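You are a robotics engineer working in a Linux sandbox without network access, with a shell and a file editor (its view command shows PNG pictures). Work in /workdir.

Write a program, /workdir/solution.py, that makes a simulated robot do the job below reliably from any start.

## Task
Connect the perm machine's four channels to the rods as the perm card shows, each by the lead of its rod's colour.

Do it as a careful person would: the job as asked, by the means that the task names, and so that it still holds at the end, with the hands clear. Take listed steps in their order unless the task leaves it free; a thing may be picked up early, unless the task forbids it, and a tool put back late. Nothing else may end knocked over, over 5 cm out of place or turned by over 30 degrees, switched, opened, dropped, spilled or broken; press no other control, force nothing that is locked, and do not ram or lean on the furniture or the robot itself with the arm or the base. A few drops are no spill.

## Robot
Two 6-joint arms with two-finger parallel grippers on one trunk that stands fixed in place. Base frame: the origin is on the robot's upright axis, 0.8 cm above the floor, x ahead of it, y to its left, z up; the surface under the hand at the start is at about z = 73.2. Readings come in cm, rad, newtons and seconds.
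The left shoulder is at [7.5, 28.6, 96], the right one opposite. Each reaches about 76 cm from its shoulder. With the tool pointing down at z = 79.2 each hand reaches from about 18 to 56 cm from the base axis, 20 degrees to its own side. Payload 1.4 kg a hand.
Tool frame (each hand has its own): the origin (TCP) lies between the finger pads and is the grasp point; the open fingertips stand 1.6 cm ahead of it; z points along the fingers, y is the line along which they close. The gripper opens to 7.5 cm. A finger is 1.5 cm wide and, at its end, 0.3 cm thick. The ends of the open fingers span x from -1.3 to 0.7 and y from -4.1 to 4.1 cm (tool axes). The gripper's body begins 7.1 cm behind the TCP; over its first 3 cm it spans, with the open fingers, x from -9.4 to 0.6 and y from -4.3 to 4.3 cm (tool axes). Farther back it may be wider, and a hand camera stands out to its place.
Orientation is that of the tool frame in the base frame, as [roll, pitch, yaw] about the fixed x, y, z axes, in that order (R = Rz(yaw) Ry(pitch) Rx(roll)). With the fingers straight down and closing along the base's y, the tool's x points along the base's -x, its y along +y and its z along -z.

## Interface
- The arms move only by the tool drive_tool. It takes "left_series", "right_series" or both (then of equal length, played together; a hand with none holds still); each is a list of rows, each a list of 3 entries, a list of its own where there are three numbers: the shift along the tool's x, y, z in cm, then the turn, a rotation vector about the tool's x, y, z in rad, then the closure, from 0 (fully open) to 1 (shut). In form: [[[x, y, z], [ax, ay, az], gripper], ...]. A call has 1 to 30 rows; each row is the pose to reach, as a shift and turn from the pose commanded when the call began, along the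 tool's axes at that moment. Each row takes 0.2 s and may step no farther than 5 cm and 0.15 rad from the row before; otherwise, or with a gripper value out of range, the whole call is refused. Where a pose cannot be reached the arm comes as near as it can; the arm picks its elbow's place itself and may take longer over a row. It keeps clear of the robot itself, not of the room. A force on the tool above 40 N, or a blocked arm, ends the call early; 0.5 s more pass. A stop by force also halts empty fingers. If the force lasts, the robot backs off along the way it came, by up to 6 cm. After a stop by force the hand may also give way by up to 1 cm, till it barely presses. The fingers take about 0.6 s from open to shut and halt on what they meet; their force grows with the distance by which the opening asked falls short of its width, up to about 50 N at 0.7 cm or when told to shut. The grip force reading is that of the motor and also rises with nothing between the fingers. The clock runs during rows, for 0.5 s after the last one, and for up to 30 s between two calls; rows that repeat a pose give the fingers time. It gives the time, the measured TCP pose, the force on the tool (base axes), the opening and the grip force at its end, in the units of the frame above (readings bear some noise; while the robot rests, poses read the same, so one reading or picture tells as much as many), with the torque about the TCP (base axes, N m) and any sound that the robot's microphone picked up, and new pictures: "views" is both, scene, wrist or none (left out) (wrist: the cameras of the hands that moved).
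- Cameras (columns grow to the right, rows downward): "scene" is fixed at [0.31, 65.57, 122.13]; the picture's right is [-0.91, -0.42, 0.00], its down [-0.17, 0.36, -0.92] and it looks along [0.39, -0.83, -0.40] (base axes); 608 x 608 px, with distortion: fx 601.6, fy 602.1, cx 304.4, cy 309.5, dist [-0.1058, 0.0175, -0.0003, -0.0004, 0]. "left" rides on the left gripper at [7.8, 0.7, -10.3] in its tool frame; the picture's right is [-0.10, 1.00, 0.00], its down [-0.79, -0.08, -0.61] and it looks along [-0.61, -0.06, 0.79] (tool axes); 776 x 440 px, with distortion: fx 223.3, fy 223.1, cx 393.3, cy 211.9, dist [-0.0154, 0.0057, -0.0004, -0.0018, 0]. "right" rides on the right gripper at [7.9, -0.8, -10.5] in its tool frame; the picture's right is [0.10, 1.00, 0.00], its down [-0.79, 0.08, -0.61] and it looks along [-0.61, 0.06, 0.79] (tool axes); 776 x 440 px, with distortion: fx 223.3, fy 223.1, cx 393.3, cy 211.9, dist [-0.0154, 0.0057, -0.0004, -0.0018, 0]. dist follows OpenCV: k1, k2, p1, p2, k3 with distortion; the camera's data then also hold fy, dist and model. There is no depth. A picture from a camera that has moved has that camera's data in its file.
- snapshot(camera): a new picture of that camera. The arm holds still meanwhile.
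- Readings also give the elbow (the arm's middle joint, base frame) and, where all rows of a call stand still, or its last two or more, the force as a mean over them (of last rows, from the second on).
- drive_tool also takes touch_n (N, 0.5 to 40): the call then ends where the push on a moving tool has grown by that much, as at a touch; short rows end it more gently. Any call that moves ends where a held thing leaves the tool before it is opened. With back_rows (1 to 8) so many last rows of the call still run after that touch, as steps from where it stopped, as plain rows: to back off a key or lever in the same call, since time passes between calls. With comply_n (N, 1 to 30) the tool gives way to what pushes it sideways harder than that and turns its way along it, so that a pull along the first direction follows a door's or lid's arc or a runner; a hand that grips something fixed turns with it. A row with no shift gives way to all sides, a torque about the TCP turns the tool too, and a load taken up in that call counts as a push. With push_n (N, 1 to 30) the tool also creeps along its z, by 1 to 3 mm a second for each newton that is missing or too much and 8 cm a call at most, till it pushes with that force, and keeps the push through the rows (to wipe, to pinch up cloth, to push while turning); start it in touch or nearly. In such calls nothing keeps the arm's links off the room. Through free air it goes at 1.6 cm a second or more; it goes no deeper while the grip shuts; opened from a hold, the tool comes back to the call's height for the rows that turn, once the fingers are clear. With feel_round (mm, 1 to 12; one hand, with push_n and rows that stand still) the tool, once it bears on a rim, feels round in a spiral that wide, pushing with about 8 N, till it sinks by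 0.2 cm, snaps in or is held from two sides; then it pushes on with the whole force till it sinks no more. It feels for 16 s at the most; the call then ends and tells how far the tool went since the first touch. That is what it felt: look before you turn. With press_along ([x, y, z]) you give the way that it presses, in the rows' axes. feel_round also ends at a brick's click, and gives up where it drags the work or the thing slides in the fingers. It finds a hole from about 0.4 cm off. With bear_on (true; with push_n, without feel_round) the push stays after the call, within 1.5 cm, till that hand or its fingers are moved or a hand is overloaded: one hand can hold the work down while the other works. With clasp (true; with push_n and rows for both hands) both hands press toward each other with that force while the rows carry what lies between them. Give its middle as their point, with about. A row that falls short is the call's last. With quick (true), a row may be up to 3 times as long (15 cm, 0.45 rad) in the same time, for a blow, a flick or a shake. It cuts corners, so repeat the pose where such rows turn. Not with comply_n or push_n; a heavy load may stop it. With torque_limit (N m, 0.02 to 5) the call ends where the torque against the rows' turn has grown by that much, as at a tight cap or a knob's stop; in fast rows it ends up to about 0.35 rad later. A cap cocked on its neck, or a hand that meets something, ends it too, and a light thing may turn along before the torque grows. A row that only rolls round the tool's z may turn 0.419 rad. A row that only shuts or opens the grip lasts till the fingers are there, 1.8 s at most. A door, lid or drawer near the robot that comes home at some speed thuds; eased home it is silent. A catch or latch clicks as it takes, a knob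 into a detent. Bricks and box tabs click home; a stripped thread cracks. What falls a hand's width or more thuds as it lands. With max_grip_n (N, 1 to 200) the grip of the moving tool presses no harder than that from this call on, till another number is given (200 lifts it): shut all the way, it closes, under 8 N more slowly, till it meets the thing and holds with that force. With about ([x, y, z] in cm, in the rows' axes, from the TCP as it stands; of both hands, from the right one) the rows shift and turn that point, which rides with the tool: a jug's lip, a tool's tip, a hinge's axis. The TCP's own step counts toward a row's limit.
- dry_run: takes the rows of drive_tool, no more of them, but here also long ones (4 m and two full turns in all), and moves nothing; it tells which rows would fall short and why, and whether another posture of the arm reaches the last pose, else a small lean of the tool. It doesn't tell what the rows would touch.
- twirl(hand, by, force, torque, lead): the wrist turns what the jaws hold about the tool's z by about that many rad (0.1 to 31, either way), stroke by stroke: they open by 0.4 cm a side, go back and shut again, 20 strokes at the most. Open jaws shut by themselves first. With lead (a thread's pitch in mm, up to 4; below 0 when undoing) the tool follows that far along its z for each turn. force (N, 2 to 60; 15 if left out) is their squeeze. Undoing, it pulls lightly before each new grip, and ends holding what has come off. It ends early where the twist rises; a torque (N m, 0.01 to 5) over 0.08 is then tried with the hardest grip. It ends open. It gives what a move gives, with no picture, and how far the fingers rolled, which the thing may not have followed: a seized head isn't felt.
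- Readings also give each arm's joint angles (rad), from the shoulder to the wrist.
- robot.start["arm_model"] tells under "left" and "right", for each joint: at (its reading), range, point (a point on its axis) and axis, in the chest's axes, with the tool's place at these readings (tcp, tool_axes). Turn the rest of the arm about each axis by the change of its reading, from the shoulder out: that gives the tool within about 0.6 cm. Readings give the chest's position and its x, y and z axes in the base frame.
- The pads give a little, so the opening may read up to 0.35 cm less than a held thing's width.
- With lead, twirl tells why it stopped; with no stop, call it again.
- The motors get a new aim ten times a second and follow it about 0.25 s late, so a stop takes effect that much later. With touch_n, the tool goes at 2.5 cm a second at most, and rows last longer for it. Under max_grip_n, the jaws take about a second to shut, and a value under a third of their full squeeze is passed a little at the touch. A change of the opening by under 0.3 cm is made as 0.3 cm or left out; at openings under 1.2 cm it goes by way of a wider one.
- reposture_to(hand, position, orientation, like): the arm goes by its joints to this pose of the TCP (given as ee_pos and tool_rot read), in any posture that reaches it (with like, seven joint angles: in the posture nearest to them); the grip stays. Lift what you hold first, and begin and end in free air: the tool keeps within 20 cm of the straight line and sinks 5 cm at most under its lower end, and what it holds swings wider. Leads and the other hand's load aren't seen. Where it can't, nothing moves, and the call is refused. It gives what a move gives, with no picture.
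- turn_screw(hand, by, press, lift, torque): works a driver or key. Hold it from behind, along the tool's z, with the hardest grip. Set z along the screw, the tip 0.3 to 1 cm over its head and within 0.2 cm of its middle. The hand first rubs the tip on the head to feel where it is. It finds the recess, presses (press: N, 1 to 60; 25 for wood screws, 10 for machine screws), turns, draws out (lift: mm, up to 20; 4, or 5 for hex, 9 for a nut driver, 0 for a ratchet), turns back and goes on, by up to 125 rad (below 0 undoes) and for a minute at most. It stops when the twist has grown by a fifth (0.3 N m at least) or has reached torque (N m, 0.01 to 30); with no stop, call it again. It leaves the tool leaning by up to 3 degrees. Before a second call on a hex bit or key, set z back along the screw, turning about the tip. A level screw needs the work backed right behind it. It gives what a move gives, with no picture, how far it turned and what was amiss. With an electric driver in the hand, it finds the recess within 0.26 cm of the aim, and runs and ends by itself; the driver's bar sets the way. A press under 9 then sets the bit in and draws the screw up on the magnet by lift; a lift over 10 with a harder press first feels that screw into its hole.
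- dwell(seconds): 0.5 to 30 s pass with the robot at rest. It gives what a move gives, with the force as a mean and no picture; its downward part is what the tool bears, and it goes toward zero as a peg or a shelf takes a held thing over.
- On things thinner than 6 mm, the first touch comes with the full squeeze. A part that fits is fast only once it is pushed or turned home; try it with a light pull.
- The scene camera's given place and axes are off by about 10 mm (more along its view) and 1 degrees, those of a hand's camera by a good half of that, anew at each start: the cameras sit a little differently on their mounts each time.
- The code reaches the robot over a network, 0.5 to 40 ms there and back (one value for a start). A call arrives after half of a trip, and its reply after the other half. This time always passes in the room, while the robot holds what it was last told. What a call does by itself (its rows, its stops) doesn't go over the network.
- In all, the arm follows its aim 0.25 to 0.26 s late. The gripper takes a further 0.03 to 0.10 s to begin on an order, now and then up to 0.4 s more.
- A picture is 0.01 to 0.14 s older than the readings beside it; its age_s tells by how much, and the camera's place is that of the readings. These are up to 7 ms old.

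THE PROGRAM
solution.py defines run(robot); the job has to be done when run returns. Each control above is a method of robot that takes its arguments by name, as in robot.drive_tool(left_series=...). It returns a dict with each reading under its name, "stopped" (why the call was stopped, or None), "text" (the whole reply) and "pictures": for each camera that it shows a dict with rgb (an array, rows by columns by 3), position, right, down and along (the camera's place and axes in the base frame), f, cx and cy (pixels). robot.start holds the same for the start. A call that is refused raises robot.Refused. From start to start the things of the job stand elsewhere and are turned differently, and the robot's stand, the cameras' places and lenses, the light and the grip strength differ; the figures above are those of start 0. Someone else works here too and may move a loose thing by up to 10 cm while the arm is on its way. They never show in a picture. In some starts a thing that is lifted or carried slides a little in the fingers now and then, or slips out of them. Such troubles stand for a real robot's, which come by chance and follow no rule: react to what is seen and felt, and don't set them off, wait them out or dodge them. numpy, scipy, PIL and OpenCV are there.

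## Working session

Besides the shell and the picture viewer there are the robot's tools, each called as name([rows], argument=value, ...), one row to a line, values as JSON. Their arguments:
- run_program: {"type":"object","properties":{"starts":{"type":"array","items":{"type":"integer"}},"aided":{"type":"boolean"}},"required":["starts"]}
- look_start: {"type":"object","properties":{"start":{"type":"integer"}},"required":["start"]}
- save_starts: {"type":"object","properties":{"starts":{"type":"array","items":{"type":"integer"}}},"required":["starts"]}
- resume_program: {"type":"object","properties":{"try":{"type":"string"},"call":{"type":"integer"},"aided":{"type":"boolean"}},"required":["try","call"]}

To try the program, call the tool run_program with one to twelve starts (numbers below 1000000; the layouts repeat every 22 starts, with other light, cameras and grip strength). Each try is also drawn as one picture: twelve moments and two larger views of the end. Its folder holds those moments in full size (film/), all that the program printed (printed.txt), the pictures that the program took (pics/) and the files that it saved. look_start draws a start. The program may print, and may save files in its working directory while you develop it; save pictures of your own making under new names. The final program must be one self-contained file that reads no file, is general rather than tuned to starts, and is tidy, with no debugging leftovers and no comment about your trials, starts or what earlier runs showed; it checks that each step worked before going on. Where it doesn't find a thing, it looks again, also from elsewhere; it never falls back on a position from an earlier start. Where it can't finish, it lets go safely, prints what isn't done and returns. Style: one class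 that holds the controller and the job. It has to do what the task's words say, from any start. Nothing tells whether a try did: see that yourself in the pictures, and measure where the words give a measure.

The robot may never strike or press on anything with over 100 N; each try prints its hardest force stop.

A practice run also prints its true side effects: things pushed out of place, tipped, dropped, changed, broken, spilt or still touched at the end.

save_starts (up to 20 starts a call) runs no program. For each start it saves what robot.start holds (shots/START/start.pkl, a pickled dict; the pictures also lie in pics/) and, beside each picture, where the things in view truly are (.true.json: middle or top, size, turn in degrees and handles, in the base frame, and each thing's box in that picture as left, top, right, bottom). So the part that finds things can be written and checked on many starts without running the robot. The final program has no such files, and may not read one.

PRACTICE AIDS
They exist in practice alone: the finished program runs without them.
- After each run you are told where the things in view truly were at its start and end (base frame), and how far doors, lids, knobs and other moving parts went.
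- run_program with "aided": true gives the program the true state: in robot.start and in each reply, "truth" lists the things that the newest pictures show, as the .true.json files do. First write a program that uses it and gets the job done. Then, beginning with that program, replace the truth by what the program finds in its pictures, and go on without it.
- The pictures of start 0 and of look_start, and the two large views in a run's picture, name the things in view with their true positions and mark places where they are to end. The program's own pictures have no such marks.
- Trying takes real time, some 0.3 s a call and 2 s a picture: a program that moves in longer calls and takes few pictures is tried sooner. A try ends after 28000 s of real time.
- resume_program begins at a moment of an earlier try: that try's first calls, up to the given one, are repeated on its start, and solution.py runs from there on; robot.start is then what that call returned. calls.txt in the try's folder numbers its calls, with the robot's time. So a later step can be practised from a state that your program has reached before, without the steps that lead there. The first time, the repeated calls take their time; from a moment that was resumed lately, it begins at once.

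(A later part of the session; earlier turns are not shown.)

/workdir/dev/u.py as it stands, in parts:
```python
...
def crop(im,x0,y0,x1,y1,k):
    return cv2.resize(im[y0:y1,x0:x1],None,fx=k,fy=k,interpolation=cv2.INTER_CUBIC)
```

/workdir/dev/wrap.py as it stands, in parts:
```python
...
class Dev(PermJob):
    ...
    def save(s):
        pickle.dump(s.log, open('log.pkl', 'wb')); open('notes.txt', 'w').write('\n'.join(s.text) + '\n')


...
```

View /workdir/runs/044_start453/film.png

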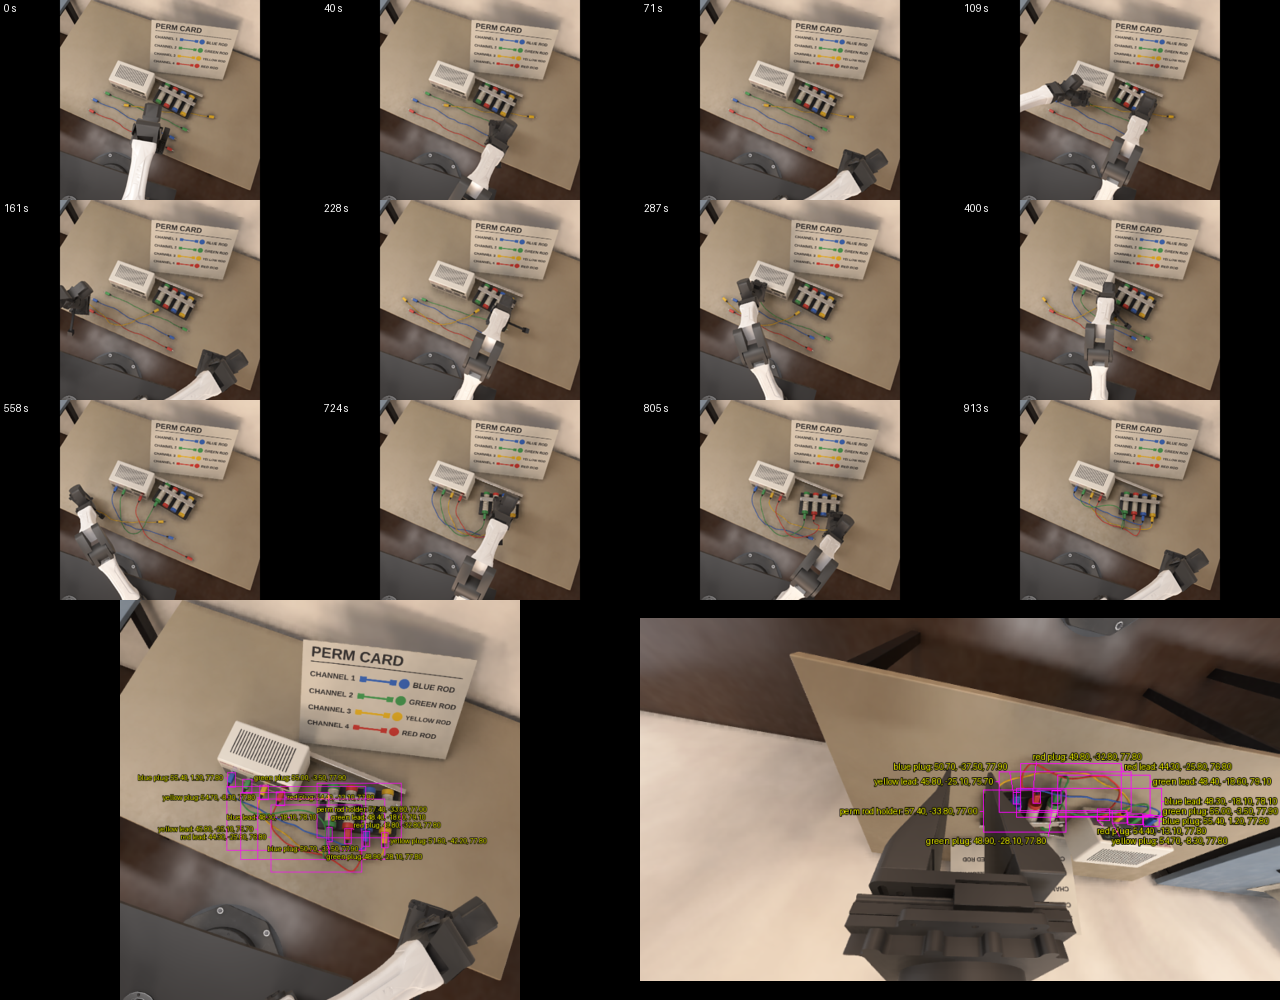

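```bash
cd /workdir; python - <<'E'
from PIL import Image
import glob
fs=sorted(glob.glob('runs/044_start453/film/*.png'))
ims=[Image.open(f) for f in fs]
print(ims[0].size)
w,h=ims[0].size
sel=[0,3,4,5,6,7,8,9,11]
box=(int(w*.08),int(h*.25),int(w*.85),int(h*.85))
cw,ch=500,390
out=Image.new('RGB',(cw*3,ch*3))
for k,i in enumerate(sel):
    out.paste(ims[i].crop(box).resize((cw,ch),Image.LANCZOS),((k%3)*cw,(k//3)*ch))
out.save('v/a.png')
E
head -5 runs/044_start453/calls.txt | cut -c1-250; ls runs/044_start453/pics | head -8; sed -n 200,520p solution.py
```

```text
(640, 400)
1 3.4 s drive_tool
2 7.9 s drive_tool
3 7.9 s snapshot
4 13.1 s drive_tool
5 13.2 s snapshot
000_left.json
000_left.png
000_right.json
000_right.png
000_scene.json
000_scene.png
004_left.json
004_left.png
        self.arms = {hand: self.build_arm(hand) for hand in SIDE}
        self.state = np.zeros(TABLE + 1)
        self.covariance = np.zeros((TABLE + 1, TABLE + 1))
        self.state[TABLE], self.covariance[TABLE, TABLE] = 74., 1.5 ** 2
        for hand in SIDE:
            self.assume(("offset", hand), 0, [.02, .03, .03, .045, .04, .06])
            self.assume(("play", hand), 0, PLAY)
            self.assume(("mount", hand), 0, [.4, .4, .8, .008, .008, .008])
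        self.known = set()
        self.card = None
        self.rods = None
        self.seated = {}
        self.snapped = set()
        self.holding = None
        self.at_work = set(SIDE)
        self.colour = None
        self.loose = []
        self.glimpses = {}
        self.seen_close = None
        self.cords = None
        self.table_points = []
        self.sounds = ""
        self.attempts = []
        self.pushed = []

    # ------------------------------------------------------------------ kinematics

    def build_arm(self, hand):
        """An arm's geometry, and what is kept and learnt about it as it moves."""
        start = self.robot.start
        model, picture = start["arm_model"][hand], start["pictures"][hand]
        chest = np.array(start["chest position"], float)
        axes = np.array(model["axis"], float)[JOINTS]
        tool = Rotation.from_matrix(np.array(model["tool_axes"]).T).as_matrix()
        rest = chest + model["tcp"], tool @ TOOL_TO_HAND
        lens = np.array([picture[way] for way in ("right", "down", "along")]).T
        camera = np.array(picture["position"], float), Rotation.from_matrix(lens).as_matrix()
        angles, limits = np.array(model["at"], float)[JOINTS], np.array(model["range"], float)[JOINTS].T
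        limits[1, 2] = ELBOW_FOLD
        return SimpleNamespace(
            zero=angles, rest=rest, limits=limits,
            points=chest + np.array(model["point"])[JOINTS], axes=axes / norm(axes)[:, None],
            camera=compose(invert(rest), camera), command=angles.copy(), closure=0., grey=np.ones(3),
            sag=np.zeros(6), load=np.zeros(6), lash=np.zeros(6), adrift=False,
            friction=np.array([.008, .02, .016, .013, .014, .008]))

    def links(self, hand, angles):
        """The hand's pose, and a point on each joint's axis and its direction."""
        arm = self.arms[hand]
        moved, points, axes = (np.zeros(3), np.eye(3)), [], []
        for point, axis, change in zip(arm.points, arm.axes, angles - arm.zero):
            points.append(moved[0] + moved[1] @ point)
            axes.append(moved[1] @ axis)
            step = turn(axis * change)
            moved = compose(moved, (point - step @ point, step))
        return compose(moved, arm.rest), np.array(points), np.array(axes)

    def jacobian(self, hand, angles, at=(0, 0, 0)):
        pose, points, axes = self.links(hand, angles)
        return np.vstack([np.cross(axes, place(pose, at) - points).T, axes.T])

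    def motors(self, hand):
        return np.array(self.reading[hand + "_joint angles"], float)[JOINTS]

    def droop(self, hand, angles):
        """How far each joint lies from its motor, by backlash, the arm's weight and its push."""
        pose, points, axes = self.links(hand, angles)
        masses = np.array([0, 1.5, 1., .45, .4, .75])
        middles = np.vstack([(points[:-1] + points[1:]) / 2, place(pose, [4, 0, 9])])
        weight = [-.0981 * masses[i:] @ np.cross(axes[i], middles[i:] - points[i])[:, 2] for i in range(6)]
        return self.arms[hand].lash + FLEX * (weight - .75 * self.arms[hand].load)

    def joint_error(self, hand, state):
        return state[SLOTS["offset", hand]] + state[SLOTS["play", hand]]

    def true_angles(self, hand, motors=None):
        motors = self.motors(hand) if motors is None else motors
        return motors + self.droop(hand, motors) + self.joint_error(hand, self.state)

    def hand_pose(self, hand, motors=None):
        return self.links(hand, self.true_angles(hand, motors))[0]

    def reach(self, hand, pose, seed=None, margin=.04):
        """Motor angles that truly put the hand at a pose, or None."""
        arm = self.arms[hand]
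        if seed is None:
            outward = pose[0] - arm.points[0]
            bearing = np.arctan2(outward[1], outward[0])
            across = axes_of(-bearing) @ pose[1][:, 1]
            roll = np.arctan2(-across[0], across[1])
            seed = np.array([-SIDE[hand] * bearing, .7, 1.8, .3, 1.57, SIDE[hand] * roll])
        low, high = arm.limits[0] + margin, arm.limits[1] - margin
        motors = np.clip(seed, low, high)
        error = self.true_angles(hand, motors) - motors
        for _ in range(16):
            at, points, axes = self.links(hand, motors + error)
            miss = np.r_[pose[0] - at[0], 20 * turn_vector(pose[1] @ at[1].T)]
            if norm(miss) < .005:
                return motors
            slopes = np.c_[np.cross(axes, at[0] - points), 20 * axes]
            step = np.linalg.solve(slopes @ slopes.T + .1 * np.eye(6), slopes @ miss)
            motors = np.clip(motors + step * min(1, .5 / abs(step).max()), low, high)
        return None

    # ------------------------------------------------------------------ motion

    def take(self, reply):
        """Keep a reply's readings; a joint that has moved may lie anywhere in its play."""
        before = {hand: self.motors(hand) for hand in SIDE}
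        self.reading = reply
        self.sounds += str(reply.get("heard") or "")
        for hand in SIDE:
            kept = np.exp(-abs(self.motors(hand) - before[hand]) / .01 - .02)
            slot = SLOTS["play", hand]
            self.state[slot] *= kept
            self.covariance[slot] *= kept[:, None]
            self.covariance[:, slot] *= kept
            self.loosen(("play", hand), PLAY * np.sqrt(1 - kept ** 2))

    def drive(self, hand, commands, hold=0):
        """Send joint commands, one a row. False if the robot cut them short."""
        arm = self.arms[hand]
        rows, last = [], arm.command
        for command in list(commands) + [commands[-1]] * hold:
            shift, axes = compose(invert(self.links(hand, last)[0]), self.links(hand, command)[0])
            count = int(max(norm(shift) / 4.5, norm(turn_vector(axes)) / .135)) + 1
            rows += list(np.linspace(last, command, count + 1)[1:])
            last = command
        while rows:
            sent, origin, series = arm.command, invert(self.links(hand, arm.command)[0]), []
            while rows and len(series) < 30 and (not series or norm(series[-1][1]) < 2.5):
                arm.command = rows.pop(0)
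                shift, axes = compose(origin, self.links(hand, arm.command)[0])
                series.append([(TOOL_TO_HAND @ shift).tolist(),
                               (TOOL_TO_HAND @ turn_vector(axes)).tolist(), arm.closure])
            try:
                self.take(self.robot.drive_tool(**{hand + "_series": series}))
            except self.robot.Refused:
                arm.command = sent
                return False
            arm.adrift |= "out of reach" in self.reading["text"]
            if self.reading["stopped"]:
                arm.command, arm.load = self.motors(hand), np.zeros(6)
                return False
        return True

    def follow(self, hand, path, hold=4, learn=True, bias=0.):
        """Take the motors along a path, leading each by its friction and backlash."""
        arm = self.arms[hand]
        last, way, run, commands = self.motors(hand), np.zeros(6), np.zeros(6), []
        slack = arm.lash
        for angles in path:
            step, last = angles - last, angles
            run = np.where(step * run > 0, run + step, np.where(step == 0, run, step))
            way = np.clip(way + step / .0015, -1, 1)
            arm.lash = np.clip(arm.lash - 2 * step, -BACKLASH, BACKLASH)
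            commands.append(angles + slack - arm.lash + arm.sag + way * arm.friction)
        if not self.drive(hand, np.array(commands) + bias, hold):
            return False
        if learn and hold > 2:
            short = np.clip(last + slack - arm.lash - self.motors(hand), -.008, .008) * (abs(run) > .02)
            arm.sag += .2 * short
            arm.friction = np.clip(arm.friction + .2 * short * way, .002, .06)
        return True

    def line(self, hand, start, pose, speed):
        """Motor angles along a straight line that eases to its end, or None."""
        begin = self.hand_pose(hand, start)
        shift, spin = pose[0] - begin[0], turn_vector(pose[1] @ begin[1].T)
        count = int(max(norm(shift) / (.2 * speed), norm(spin) / .09)) + 2
        path = [start]
        for part in np.sin(np.linspace(0, np.pi / 2, count + 1)[1:]):
            path.append(self.reach(hand, (begin[0] + part * shift, turn(part * spin) @ begin[1]), path[-1], .01))
            if path[-1] is None:
                return None
        return path[1:]

    def slide(self, hand, pose, speed=6., hold=4, learn=True):
        path = self.line(hand, self.motors(hand), pose, speed)
        return path is not None and self.follow(hand, path, hold, learn)

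    @staticmethod
    def swing(start, goal):
        count = int(abs(goal - start).max() / .08) + 3
        return [start + part * (goal - start) for part in np.sin(np.linspace(0, np.pi / 2, count)[1:]) ** 2]

    def set_opening(self, hand, opening, hold=4):
        self.arms[hand].closure = float(1 - opening / FULL_OPENING)
        return self.drive(hand, [self.arms[hand].command], hold)

    def shut(self, hand):
        """Close the fingers by degrees, so that a thing askew between them turns without a jolt."""
        for opening in np.arange(1.25, self.opening(hand) - .4, .4)[::-1]:
            self.set_opening(hand, opening, 0)
        self.set_opening(hand, 0)

    def opening(self, hand):
        return self.reading[hand + "_width"]

    def hand_points(self, opening, loaded=False):
        finger = FINGER + [0, opening / 2, 0]
        plug = place(self.pose("held"), lattice((-2.5, 0, PIN_TIP[0]), (-.6, .6), (-.6, .6)))
        return np.vstack([finger, finger * [1, -1, 1], HOUSING] + [plug] * loaded)

    def clearance(self, points):
        """How far points stay from the units, the seated plugs, the card and the robot's trunk."""
        gaps = [box_distance(points, np.array([-20, -36, 0]), np.array([14, 36, 93])).min()]
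        for unit in self.known:
            boxes = [self.unit_box(unit)[[0, -1]]]
            boxes += [SOCKETS[index] + [(-4.5, -.7, -4), (0, .7, .7)] for name, index in self.seated if name == unit]
            if unit == "holder":
                boxes.append(np.array([(15, -26, 0), (45, 26, 28)]))
            local = place(invert(self.pose(unit)), points)
            gaps += [box_distance(local, *box).min() for box in boxes]
        return min(gaps)

    def route(self, hand, start, goal):
        """A way between two postures that keeps clear of things, or None."""
        points = self.hand_points(self.opening(hand), self.holding == hand)
        ends = [self.hand_pose(hand, motors) for motors in (start, goal)]
        for lift, back in ((7.5, 0), (8, 5), (12, 0), (12, 8), (17, 0), (17, 8), (22, 3)):
            legs = []
            for motors, pose in zip((start, goal), ends):
                rise = max(0, self.state[TABLE] + lift - pose[0][2])
                shift = np.array([-np.clip(pose[0][0] - 34, 0, back), 0, rise])
                legs.append(self.line(hand, motors, shifted(pose, shift), 10) if norm(shift) > .5 else [motors])
            if None in legs:
                continue
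            path = legs[0] + self.swing(legs[0][-1], legs[1][-1]) + legs[1][-2::-1] + [goal]
            poses = [ends[0]] + [self.hand_pose(hand, motors) for motors in path]
            gaps = np.array([min(self.clearance(cloud), cloud[:, 2].min() - self.state[TABLE] - 1.5)
                             for cloud in (place(pose, points) for pose in poses)])
            places = np.array([pose[0] for pose in poses])
            wanted = np.minimum(*(gaps[end] - .3 + .2 * norm(places - places[end]) for end in (0, -1)))
            if (gaps > np.minimum(wanted, 2)).all():
                return path
        return None

    def go(self, hand, goal, hold=4):
        """Take an arm to a posture by a clear way."""
        if self.arms[hand].adrift:
            self.relax(hand)
        path = self.route(hand, self.motors(hand), goal)
        return path is not None and self.follow(hand, path, hold)

    def travel(self, hand, pose):
        """Take a hand to a pose, with the other one out of its way unless that is busy."""
        goal = self.reach(hand, pose)
        if goal is None:
            return False
        for other in self.at_work - {hand, self.holding}:
            if not self.arms[other].load.any():
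                self.park(other)
        self.at_work.add(hand)
        for _ in range(2):
            if not self.go(hand, goal):
                return False
            shift, axes = compose(invert(pose), self.hand_pose(hand))
            if self.holding == hand or norm(shift) < 1.5 and norm(turn_vector(axes)) < .05:
                return True
            self.arms[hand].adrift = True
        return norm(shift) < 2.5

    def relax(self, hand):
        """Make the pose where a hand is its commanded one, after the robot has changed that by itself."""
        motors, reading = self.motors(hand), self.reading
        with suppress(self.robot.Refused):
            self.take(self.robot.reposture_to(hand=hand, position=reading[hand + "_ee_pos"],
                                              orientation=reading[hand + "_tool_rot"],
                                              like=reading[hand + "_joint angles"]))
            self.arms[hand].command, self.arms[hand].adrift = motors, False

    def park(self, hand):
        """Take a hand up and out to its own side."""
        goal = self.reach(hand, (np.array([28, 50 * SIDE[hand], 99]), axes_of(0, -.15)))
        for _ in range(3):
            if self.go(hand, goal, 0):
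                self.at_work.discard(hand)
                return
            self.slide(hand, shifted(self.hand_pose(hand), [-2, 0, 4]))
        raise Trouble(f"the {hand} hand can't get out of the way")

    # ------------------------------------------------------------------ the filter

    def assume(self, name, values, spread):
        slot = SLOTS[name]
        self.state[slot] = values
        self.covariance[slot] = 0
        self.covariance[:, slot] = 0
        self.loosen(name, spread)

    def loosen(self, name, spread):
        self.covariance[SLOTS[name], SLOTS[name]] += np.diag(np.square(spread))

    def assume_pose(self, name, pose, spread):
        origin = pose[0] - (0 if name == "held" else self.state[TABLE] * UP)
        self.assume(name, np.r_[origin, Rotation.from_matrix(pose[1]).as_euler("ZYX")], spread)

    def pose(self, name, state=None):
        """A thing's pose in the base frame; that of the held plug in the hand frame."""
        state = self.state if state is None else state
        values = state[SLOTS[name]]
        return values[:3] + (0 if name == "held" else state[TABLE] * UP), axes_of(*values[3:])

    def camera(self, shot, frame=None, state=None):
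        """The pose of a shot's camera in a thing's frame, the hand's, or the base frame."""
        state = self.state if state is None else state
        mount = state[SLOTS["mount", shot.hand]]
        pose = compose(self.arms[shot.hand].camera, (mount[:3], turn(mount[3:])))
        if frame not in ("hand", "held"):
            pose = compose(self.links(shot.hand, shot.angles + self.joint_error(shot.hand, state))[0], pose)
        return pose if frame in (None, "hand") else compose(invert(self.pose(frame, state)), pose)

    def sensitivity(self, shot, frame, state):
        """How the camera shifts and turns in that frame with each entry of the state."""
        origin, axes = self.camera(shot, frame, state)
        slopes = np.zeros((6, len(state)))
        names = [("mount", shot.hand)] + [frame] * (frame != "hand")
        if frame not in ("hand", "held"):
            names.append(("offset", shot.hand))
        for i in np.r_[(TABLE, *(SLOTS[name] for name in names))]:
```

View /workdir/v/a.png

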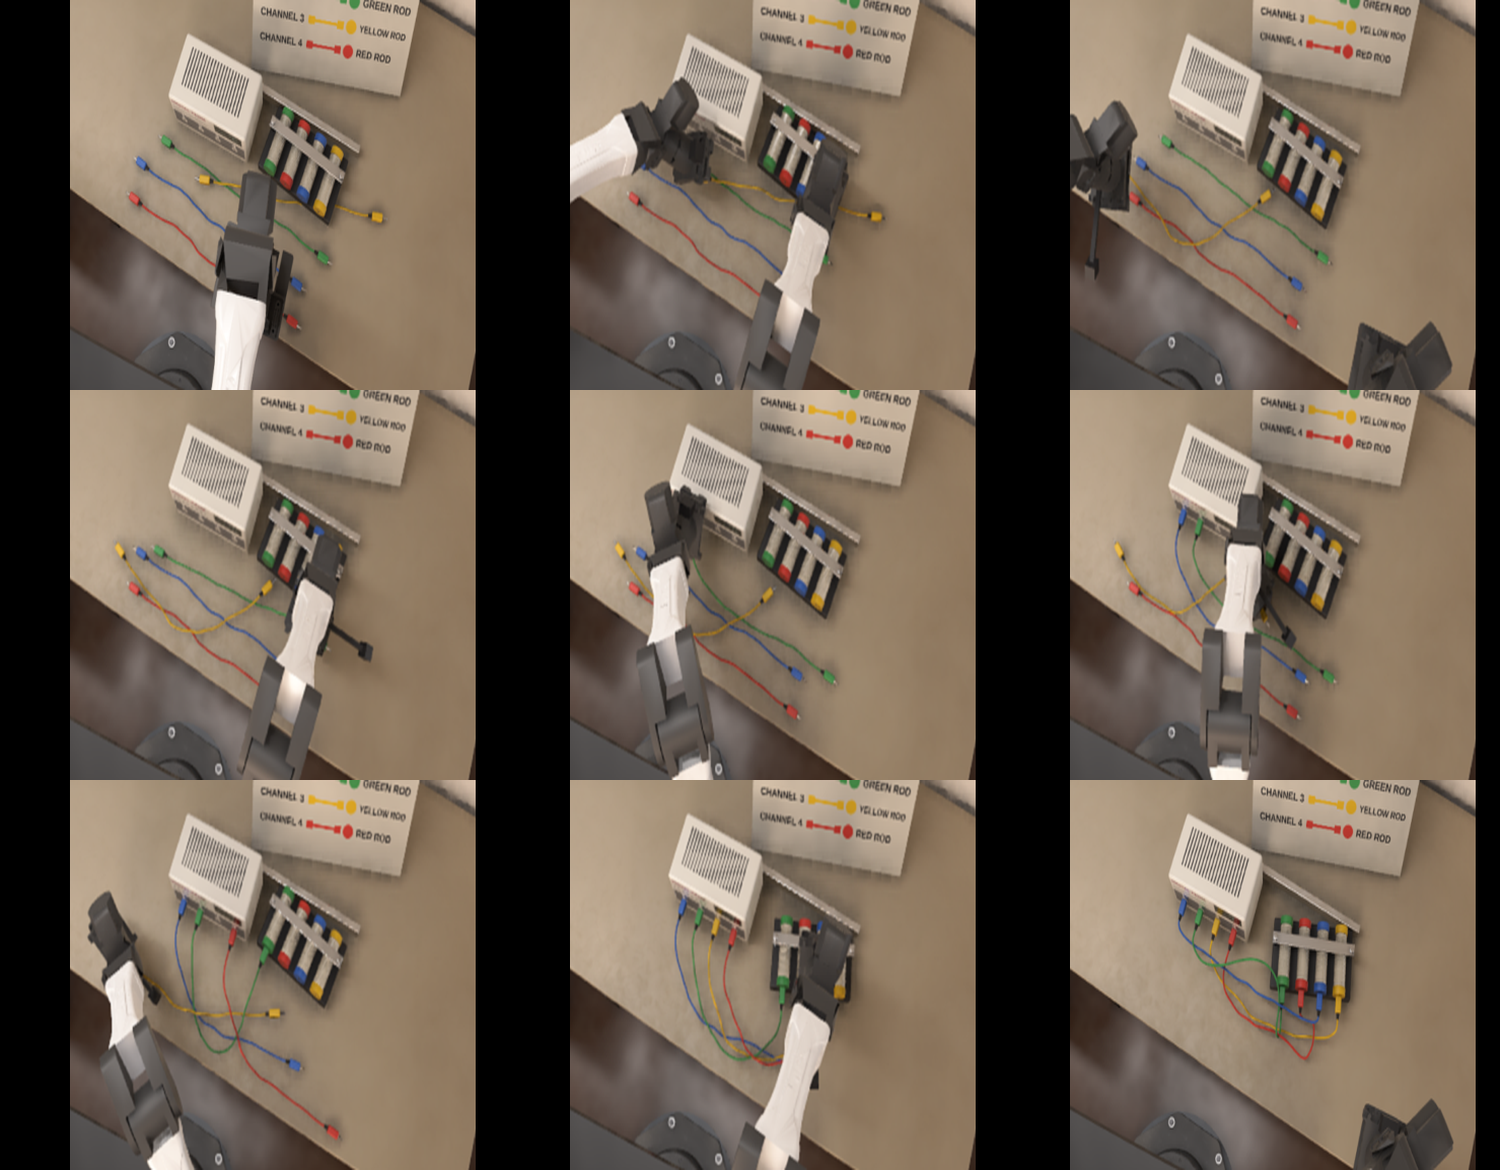

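```bash
cd /workdir; awk '$2>555 && $2<730' runs/044_start453/calls.txt | tr '\n' ';' | sed 's/drive_tool/d/g; s/snapshot/S/g; s/ s / /g' | cut -c1-3000; echo; ls runs/044_start453/pics/*.png | xargs -n1 basename | tr '\n' ' '
```

```text
288 555.5 d;289 556.8 d;290 558.0 d;291 559.7 d;292 561.8 d;293 561.8 S;294 567.6 d;295 567.6 S;296 569.9 d;297 569.9 S;298 571.9 d;299 572.0 S;300 573.8 d;301 576.9 d;302 576.9 S;303 580.2 d;304 583.3 d;305 583.3 S;306 586.6 d;307 586.6 S;308 588.6 d;309 590.5 d;310 591.6 d;311 593.3 d;312 594.8 d;313 598.8 d;314 598.8 S;315 602.4 d;316 602.4 S;317 609.5 d;318 610.6 d;319 610.6 S;320 613.0 d;321 613.0 S;322 615.2 d;323 616.1 d;324 617.4 d;325 618.1 d;326 619.8 d;327 621.9 d;328 621.9 S;329 627.9 d;330 627.9 S;331 630.1 d;332 630.1 S;333 632.2 d;334 632.2 S;335 634.1 d;336 637.2 d;337 637.2 S;338 640.4 d;339 643.5 d;340 643.5 S;341 646.7 d;342 646.8 S;343 650.0 d;344 650.0 S;345 653.2 d;346 653.2 S;347 655.2 d;348 657.1 d;349 658.2 d;350 660.0 d;351 661.5 d;352 665.8 d;353 665.8 S;354 669.1 d;355 669.2 S;356 674.7 d;357 674.7 S;358 677.1 d;359 677.1 S;360 679.4 d;361 680.7 d;362 682.8 d;363 684.1 d;364 686.2 d;365 687.2 d;366 687.9 d;367 689.3 d;368 691.0 d;369 693.3 d;370 693.3 S;371 698.3 d;372 700.9 d;373 703.0 d;374 703.0 S;375 706.4 d;376 706.4 S;377 709.1 d;378 709.1 S;379 710.9 d;380 712.4 d;381 718.8 d;382 718.8 S;383 724.3 d;384 724.3 S;385 727.4 d;386 727.4 S;

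000_left.png 000_right.png 000_scene.png 004_left.png 007_left.png 009_left.png 012_left.png 018_right.png 020_right.png 023_right.png 025_right.png 028_right.png 030_right.png 033_right.png 035_right.png 038_right.png 044_left.png 046_left.png 055_left.png 058_right.png 063_right.png 065_right.png 067_right.png 070_right.png 072_right.png 074_right.png 077_right.png 079_right.png 081_right.png 097_left.png 100_left.png 102_left.png 105_left.png 107_left.png 115_left.png 124_left.png 128_right.png 130_right.png 138_right.png 146_right.png 148_right.png 150_right.png 153_right.png 160_right.png 163_right.png 165_right.png 167_right.png 170_right.png 174_right.png 176_right.png 184_right.png 186_right.png 188_right.png 196_right.png 198_right.png 200_right.png 202_right.png 206_right.png 209_right.png 211_right.png 219_right.png 223_right.png 225_right.png 235_right.png 242_right.png 244_right.png 248_right.png 250_right.png 257_right.png 259_right.png 261_right.png 264_right.png 267_right.png 270_right.png 272_right.png 280_right.png 282_right.png 284_right.png 286_right.png 295_right.png 299_right.png 301_right.png 303_right.png 306_right.png 309_right.png 311_right.png 313_right.png 321_right.png 323_right.png 325_right.png 327_right.png 337_right.png 339_right.png 341_right.png 343_right.png 346_right.png 349_right.png 351_right.png 359_right.png 361_right.png 364_right.png 366_right.png 374_right.png 376_right.png 378_right.png 380_right.png 383_right.png 386_right.png 388_right.png 390_right.png 393_right.png 400_right.png 402_right.png 404_right.png 406_right.png 418_right.png 422_right.png 424_right.png 426_right.png 430_right.png 433_right.png 435_right.png 437_right.png 439_right.png 441_right.png 443_right.png 445_right.png 452_right.png 459_right.png 461_right.png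 463_right.png 470_right.png 472_right.png 474_right.png 476_right.png 479_right.png 483_right.png 485_right.png 487_right.png 494_right.png 496_right.png 498_right.png 507_right.png 511_right.png 513_right.png 515_right.png 517_right.png 519_right.png 521_right.png 523_right.png 525_right.png 527_right.png 530_right.png 533_right.png 535_right.png 537_right.png 545_right.png 547_right.png 
```

```bash
cd /workdir; grep -n "    def \|# ----" solution.py | sed -n 30,200p | cut -c1-110
```

```text
484:    def assume(self, name, values, spread):
491:    def loosen(self, name, spread):
494:    def assume_pose(self, name, pose, spread):
498:    def pose(self, name, state=None):
504:    def camera(self, shot, frame=None, state=None):
513:    def sensitivity(self, shot, frame, state):
527:    def correct(self, shot, frame, state, points, normals, offsets, weights):
544:    def explain(self, shot, frame, points, pixels):
553:    def fit(self, shot, frame, state=None, radii=(5, 4, 3, 2, 2)):
570:    def accept(self, result, match=.65, surprise=40):
576:    # ------------------------------------------------------------------ pictures
578:    def look(self, hand):
596:    def project(shot, camera, points):
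606:    def colour_masks(rgb):
614:    def clear_view(self, shot, frame=None, state=None, units=False):
641:    def seat(index, gap=0.):
646:    def unit_box(unit):
649:    def solids(self, shot, frame, camera):
654:        def end_on(point):
677:    def shapes(self, shot, frame, camera):
688:    def outlines(self, shot, frame, state):
711:    def find_edges(shot, pixels, normals, tones, radius):
724:    def best_shift(self, shot, frame, shifts, gap=2.5):
735:    def calibrate_mount(self, shot):
744:    # ------------------------------------------------------------------ machine, holder and card
747:    def front_pattern(unit, scale):
763:    def search_unit(self, shot, unit):
798:    def track_unit(self, shot, unit):
814:    def pursue(self, shot, unit, guesses):
827:    def read_card(self, shot):
847:    # ------------------------------------------------------------------ leads
849:    def thickness(self, shot, points):
861:    def spot_plugs(self, shot, colours):
875:    def fit_plug(self, shot, pose, turns, radius, attitudes=ATTITUDES):
898:    def measure_plug(self, shot, middle):
916:    def filled(self, shot, camera):
921:    def cord_end(self, shot, pose):
930:    def overlying(self, shot, plug):
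939:    def cross_check(self, plug, shots):
960:    def measure_raised_plug(self, shots, middle):
962:        def score(axes):
978:    def cord_pieces(self, shots, z):
993:    def hidden_end(self, pieces, start):
1001:    def crowding(self, shots, pose):
1008:    # ------------------------------------------------------------------ looking round
1010:    def observe(self, hand):
1016:    def refind_unit(self, shot, unit):
1027:    def view(self, hand, frame, x, y, z, yaw, tilt):
1032:    def survey(self):
1061:    def bench(self):
1065:    def scan_views(self):
1080:    def lacking(self):
1084:    def scan(self, least):
1103:    def gather(self, sightings, shots):
1117:    def room(self, points):
1121:    def on_table(self, points):
1127:    def before_units(self, points):
1132:    def plug_depth(self, shot, socket):
1145:    def inspect(self):
1166:    # ------------------------------------------------------------------ planning
1168:    def sockets(self, colour):
1171:    def colour_of(self, socket):
1174:    def open_sockets(self, colour):
1177:    def socket_pose(self, socket, depth):
1181:    def push_torques(self, hand, motors, socket):
1185:    def serving_cost(self, hand, socket):
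1197:    def grasp_cost(self, hand, pose, hold, plug, care=1):
1214:    def tried(self, plug, hand, way):
1219:    def drawn_out(self, step):
1226:    def staging(self, step, near):
1263:    def bearing(self, hand, point):
1267:    def ends(self, colour):
1276:    def covering_cost(self, plug, socket):
1290:    def burdened(self, plug):
1294:    def pinning(self, colour):
1304:    def tipping_pose(self, hand, unit):
1312:    def options(self, plug, socket):
1338:    def strains(self, start, goal):
1346:    def hauls(self, cord, length):
1352:    def hoists(self, cord, pivot, unit):
1363:    def tows(self, socket, end, shots, cost):
1390:    def choose(self, shots):
1413:    def doubtful(self):
1420:    def choose_push(self):
1432:    # ------------------------------------------------------------------ handling a plug
1434:    def settle(self, hand, pose, back, tolerance):
1448:    def finger_place(self, shot, hold):
1460:    def hover(self, hand, plug, hold):
1477:    def pick(self, hand, plug, hold):
1490:    def take_hold(self, hand):
1502:    def cord_caught(self, hand):
1509:    def fit_hold(self, shot, pose, along, across, pitch, slides):
1517:    def check_hold(self, shot, doubt=.01):
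1533:    def carry(self, hand, pose):
1543:    def put_down(self, hand, spot):
1552:    def let_go(self, hand, back=0.):
1562:    # ------------------------------------------------------------------ freeing a lead
1564:    def tow(self, step):
1587:    def heave(self, hand, pose, force):
1595:    def ease_off(self, hand, command, rows):
1601:    def find_tipped(self, hand, unit, touched):
1614:    def tip_up(self, hand, unit, lift):
1633:    def free_lead(self, step):
1660:    # ------------------------------------------------------------------ plugging in
1662:    def pin_place(self, hand, socket):
1667:    def aim(self, socket, depth, aside=(0, 0)):
1671:    def line_up(self, hand, socket, aside):
1701:    def press(self, hand, socket, force, rock, rest, circle=0., rows=12):
1719:    def gauge(self, hand, socket, before):
1732:    def shove(self, hand, socket, force, rock, rest):
1738:    def enter(self, hand, socket, aside, rest):
1748:    def push_home(self, hand, socket, aside=None):
1776:    def plug_in(self, hand, socket):
1785:    # ------------------------------------------------------------------ the job
1787:    def perform(self, step):
1811:    def recover(self, step):
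1826:    def next_step(self, troubled):
1836:    def wire(self):
1852:    def report(self):
1864:    def work(self):
1872:    def finish(self):
```

```bash
cd /workdir; cat > dev/sheet.py <<'E'
import sys,glob,os
from PIL import Image, ImageDraw
d,lo,hi=sys.argv[1],int(sys.argv[2]),int(sys.argv[3])
snaps=[l.split() for l in open(f'/workdir/runs/{d}/calls.txt') if 'snapshot' in l]
pics=[p for p in sorted(glob.glob(f'/workdir/runs/{d}/pics/*.png'),key=lambda p:int(os.path.basename(p).split('_')[0])) if not os.path.basename(p).startswith('000')]
print(len(snaps),len(pics))
sel=[(s,p) for s,p in zip(snaps,pics) if lo<=int(s[0])<=hi]
cols=int(sys.argv[4]) if len(sys.argv)>4 else 3
w=1560//cols; h=int(w*440/776)
out=Image.new('RGB',(w*cols,h*((len(sel)+cols-1)//cols)))
for k,(s,p) in enumerate(sel):
    im=Image.open(p).convert('RGB').rotate(180).resize((w,h),Image.LANCZOS)
    ImageDraw.Draw(im).text((4,4),f'c{s[0]} {s[1]}s',fill=(0,255,255))
    out.paste(im,((k%cols)*w,(k//cols)*h))
out.save('/workdir/v/a.png')
E
python dev/sheet.py 044_start453 314 377 4; sed -n 1432,1562p solution.py
```

```text
155 155
    # ------------------------------------------------------------------ handling a plug

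    def settle(self, hand, pose, back, tolerance):
        """Slide to a pose; where friction leaves the hand off it, draw back and aim off by as much."""
        aim = pose
        for again in (True, True, False):
            if not self.slide(hand, aim, 3.5):
                raise Trouble("the hand was stopped on its way")
            miss = self.hand_pose(hand)[0] - pose[0]
            if norm(miss) > 1.3:
                raise Trouble("something is in the hand's way")
            if not again or (abs(miss @ level(pose)[1]) < tolerance).all():
                return
            aim = shifted(aim, -.6 * np.clip(miss, -.5, .5))
            self.slide(hand, shifted(aim, back), hold=1, learn=False)

    def finger_place(self, shot, hold):
        """A shift of the hold that keeps the fingertips off the cords beside the plug."""
        lowest = min(place(hold, FINGER[[0, 2]]), key=lambda point: point[2])
        camera = compose(invert(unrolled(self.pose("plug"))), self.camera(shot))
        cords = sum(shot.masks.values())
        body = np.int32(self.project(shot, self.camera(shot, "plug"), PLUG_BODY * 1.15).round())
        cv2.fillConvexPoly(cords, cv2.convexHull(body), 0)
        sweep = lattice(lowest[0] + np.linspace(-.4, .4, 5), (-1.5, -1.25, -1, 1, 1.25, 1.5), [-.45])
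        blocked, along = min((sample(cords, self.project(shot, camera, sweep + [x, 0, 0])).mean() + .03 * abs(x), x)
                             for x in (0, -.4, .3))
        return np.array([along, 0, 0]) if blocked < .04 else np.array([0, 0, .33])

    def hover(self, hand, plug, hold):
        """Bring the open hand over a plug and find the plug again from there."""
        self.colour, self.seen_close = plug.colour, None
        self.arms[hand].closure = 1 - gape(hold) / FULL_OPENING
        for _ in range(3):
            if not self.travel(hand, shifted(compose(plug.pose, hold), 6 * UP)):
                raise Trouble("the hand didn't get over the plug")
            shot = self.observe(hand)
            if not self.accept(self.fit_plug(shot, plug.pose, np.arange(-4, 5) * .15, 2), .6):
                raise Trouble("the plug isn't where it was")
            before, plug.pose, self.seen_close = plug.pose, unrolled(self.pose("plug")), plug
            if self.grasp_cost(hand, plug.pose, hold, plug, 0) == np.inf:
                break
            if before[1][:, 0] @ plug.pose[1][:, 0] > .97:
                return shot
        raise Trouble("the plug can't be taken as it lies")

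    def pick(self, hand, plug, hold):
        """Take hold of a plug, looking at it again on the way down."""
        hold = shifted(hold, self.finger_place(self.hover(hand, plug, hold), hold))
        self.seen_close = None
        if not self.slide(hand, shifted(compose(plug.pose, hold), 2 * UP)):
            raise Trouble("the hand can't get down to the plug")
        self.loosen("plug", [.05, .05, .02, .02, .01, .01])
        result = self.fit(self.observe(hand), "plug", radii=WIDE_SEARCH)
        if result.count and not self.accept(result, .5):
            raise Trouble("the plug doesn't show between the fingers")
        self.settle(hand, compose(unrolled(self.pose("plug")), hold), 1.6 * UP, (.3, .3, .16))
        self.take_hold(hand)

    def take_hold(self, hand):
        """Shut the fingers on the plug between them."""
        self.shut(hand)
        origin, axes = compose(invert(self.hand_pose(hand)), self.pose("plug"))
        opening, square = self.opening(hand), abs(axes[1, 2]) < .2
        if not HELD_OPENING - .2 < opening < EDGEWISE + .5 or opening > EDGEWISE and square and self.cord_caught(hand):
            raise Trouble("the fingers didn't shut on the plug alone")
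        yaw = np.pi * (axes[1, 1] < 0)
        pitch = np.arctan2(-axes[2, 0], np.cos(yaw) * axes[0, 0])
        self.assume("held", [origin[0], 0, origin[2], yaw, pitch, 0], np.zeros(6))
        self.holding = hand

    def cord_caught(self, hand):
        """Whether another lead shows at the fingertips."""
        shot = self.look(hand)
        tips = lattice(np.linspace(-.7, .7, 8), np.linspace(-1, 1, 11), np.linspace(-1.9, -1, 5))
        pixels = self.project(shot, self.camera(shot, "hand"), tips)
        return any(sample(shot.masks[colour], pixels).mean() > .01 for colour in COLOURS if colour != self.colour)

    def fit_hold(self, shot, pose, along, across, pitch, slides):
        """Fit the held plug from a pose with these doubts, starting from the best of some slides across it."""
        slot, axes = SLOTS["held"], pose[1]
        self.assume_pose("held", pose, [0, 0, 0, .015, pitch, .2 if shot.opening > EDGEWISE else .015])
        self.covariance[slot, slot][:3, :3] = axes @ np.diag(np.square([along, .05, across])) @ axes.T
        self.state[slot][:3] += axes @ self.best_shift(shot, "held", lattice([0], [0], slides), 1.5)[0]
        return self.fit(shot, "held", radii=(4, 3, 2, 2))

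    def check_hold(self, shot, doubt=.01):
        """Measure how the plug lies in the fingers; it has slid or swung far only if that fits clearly better."""
        if shot.opening < HELD_OPENING - .4:
            self.holding = None
            raise Trouble("the plug slipped out of the fingers")
        *origin, yaw, pitch, _ = self.state[SLOTS["held"]]
        poses = [(np.array(origin), axes_of(np.pi * (np.cos(yaw) < 0), pitch + swing))
                 for swing in ((0, .18, -.18, .36, -.36) if shot.backdrop else (0,))]
        results = [self.fit_hold(shot, poses[0], doubt, doubt + .1, .04 + doubt / 5, [0])]
        if results[0].match < .8:
            results += [self.fit_hold(shot, pose, .2, .15, .06, np.arange(-8, 9) / 10) for pose in poses]
        best = np.argmax([result.match - cost for result, cost in zip(results, (0, .08, .15, .15, .2, .2))])
        if not self.accept(results[best], .5):
            self.assume_pose("held", poses[0], np.zeros(6))
        self.state[SLOTS["held"]][5] = 0  # the pin is round

    def carry(self, hand, pose):
        """Take the held plug somewhere; if its cord holds it back, haul in slack by going beyond."""
        arrived = self.travel(hand, pose)
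        short = np.clip(pose[0] - self.hand_pose(hand)[0], [-9, -9, 0], [0, 9, 9])
        if arrived and norm(short[:2]) > 1.2:
            self.slide(hand, shifted(pose, 2.5 * short / norm(short)), learn=False)
            arrived = self.slide(hand, pose, learn=False)
        if not arrived:
            raise Trouble("the plug didn't get to its place")

    def put_down(self, hand, spot):
        """Lay the held plug on the table and lift the hand off it."""
        target = compose(spot, invert(self.pose("held")))
        lowest = place(target, self.hand_points(HELD_OPENING))[:, 2].min() - self.state[TABLE]
        target = shifted(target, max(.05, .15 - lowest) * UP)
        self.carry(hand, shifted(target, 2 * UP))
        self.slide(hand, target, 3.5)
        self.let_go(hand)

    def let_go(self, hand, back=0.):
        """Open the fingers and lift them off; toward the robot if the arm can't go straight up."""
        self.set_opening(hand, max(GRASP_OPENING, min(self.opening(hand) + .8, 5)))
        self.holding = None
        pose = self.hand_pose(hand)
        inward = -axes_of(self.bearing(hand, pose[0]))[:, 0]
        for shift in (level(pose)[1] @ [-back, 0, 4], 2 * inward + 4 * UP, 4 * inward + 3 * UP):
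            if self.slide(hand, shifted(pose, shift), hold=0):
                return

    # ------------------------------------------------------------------ freeing a lead
```

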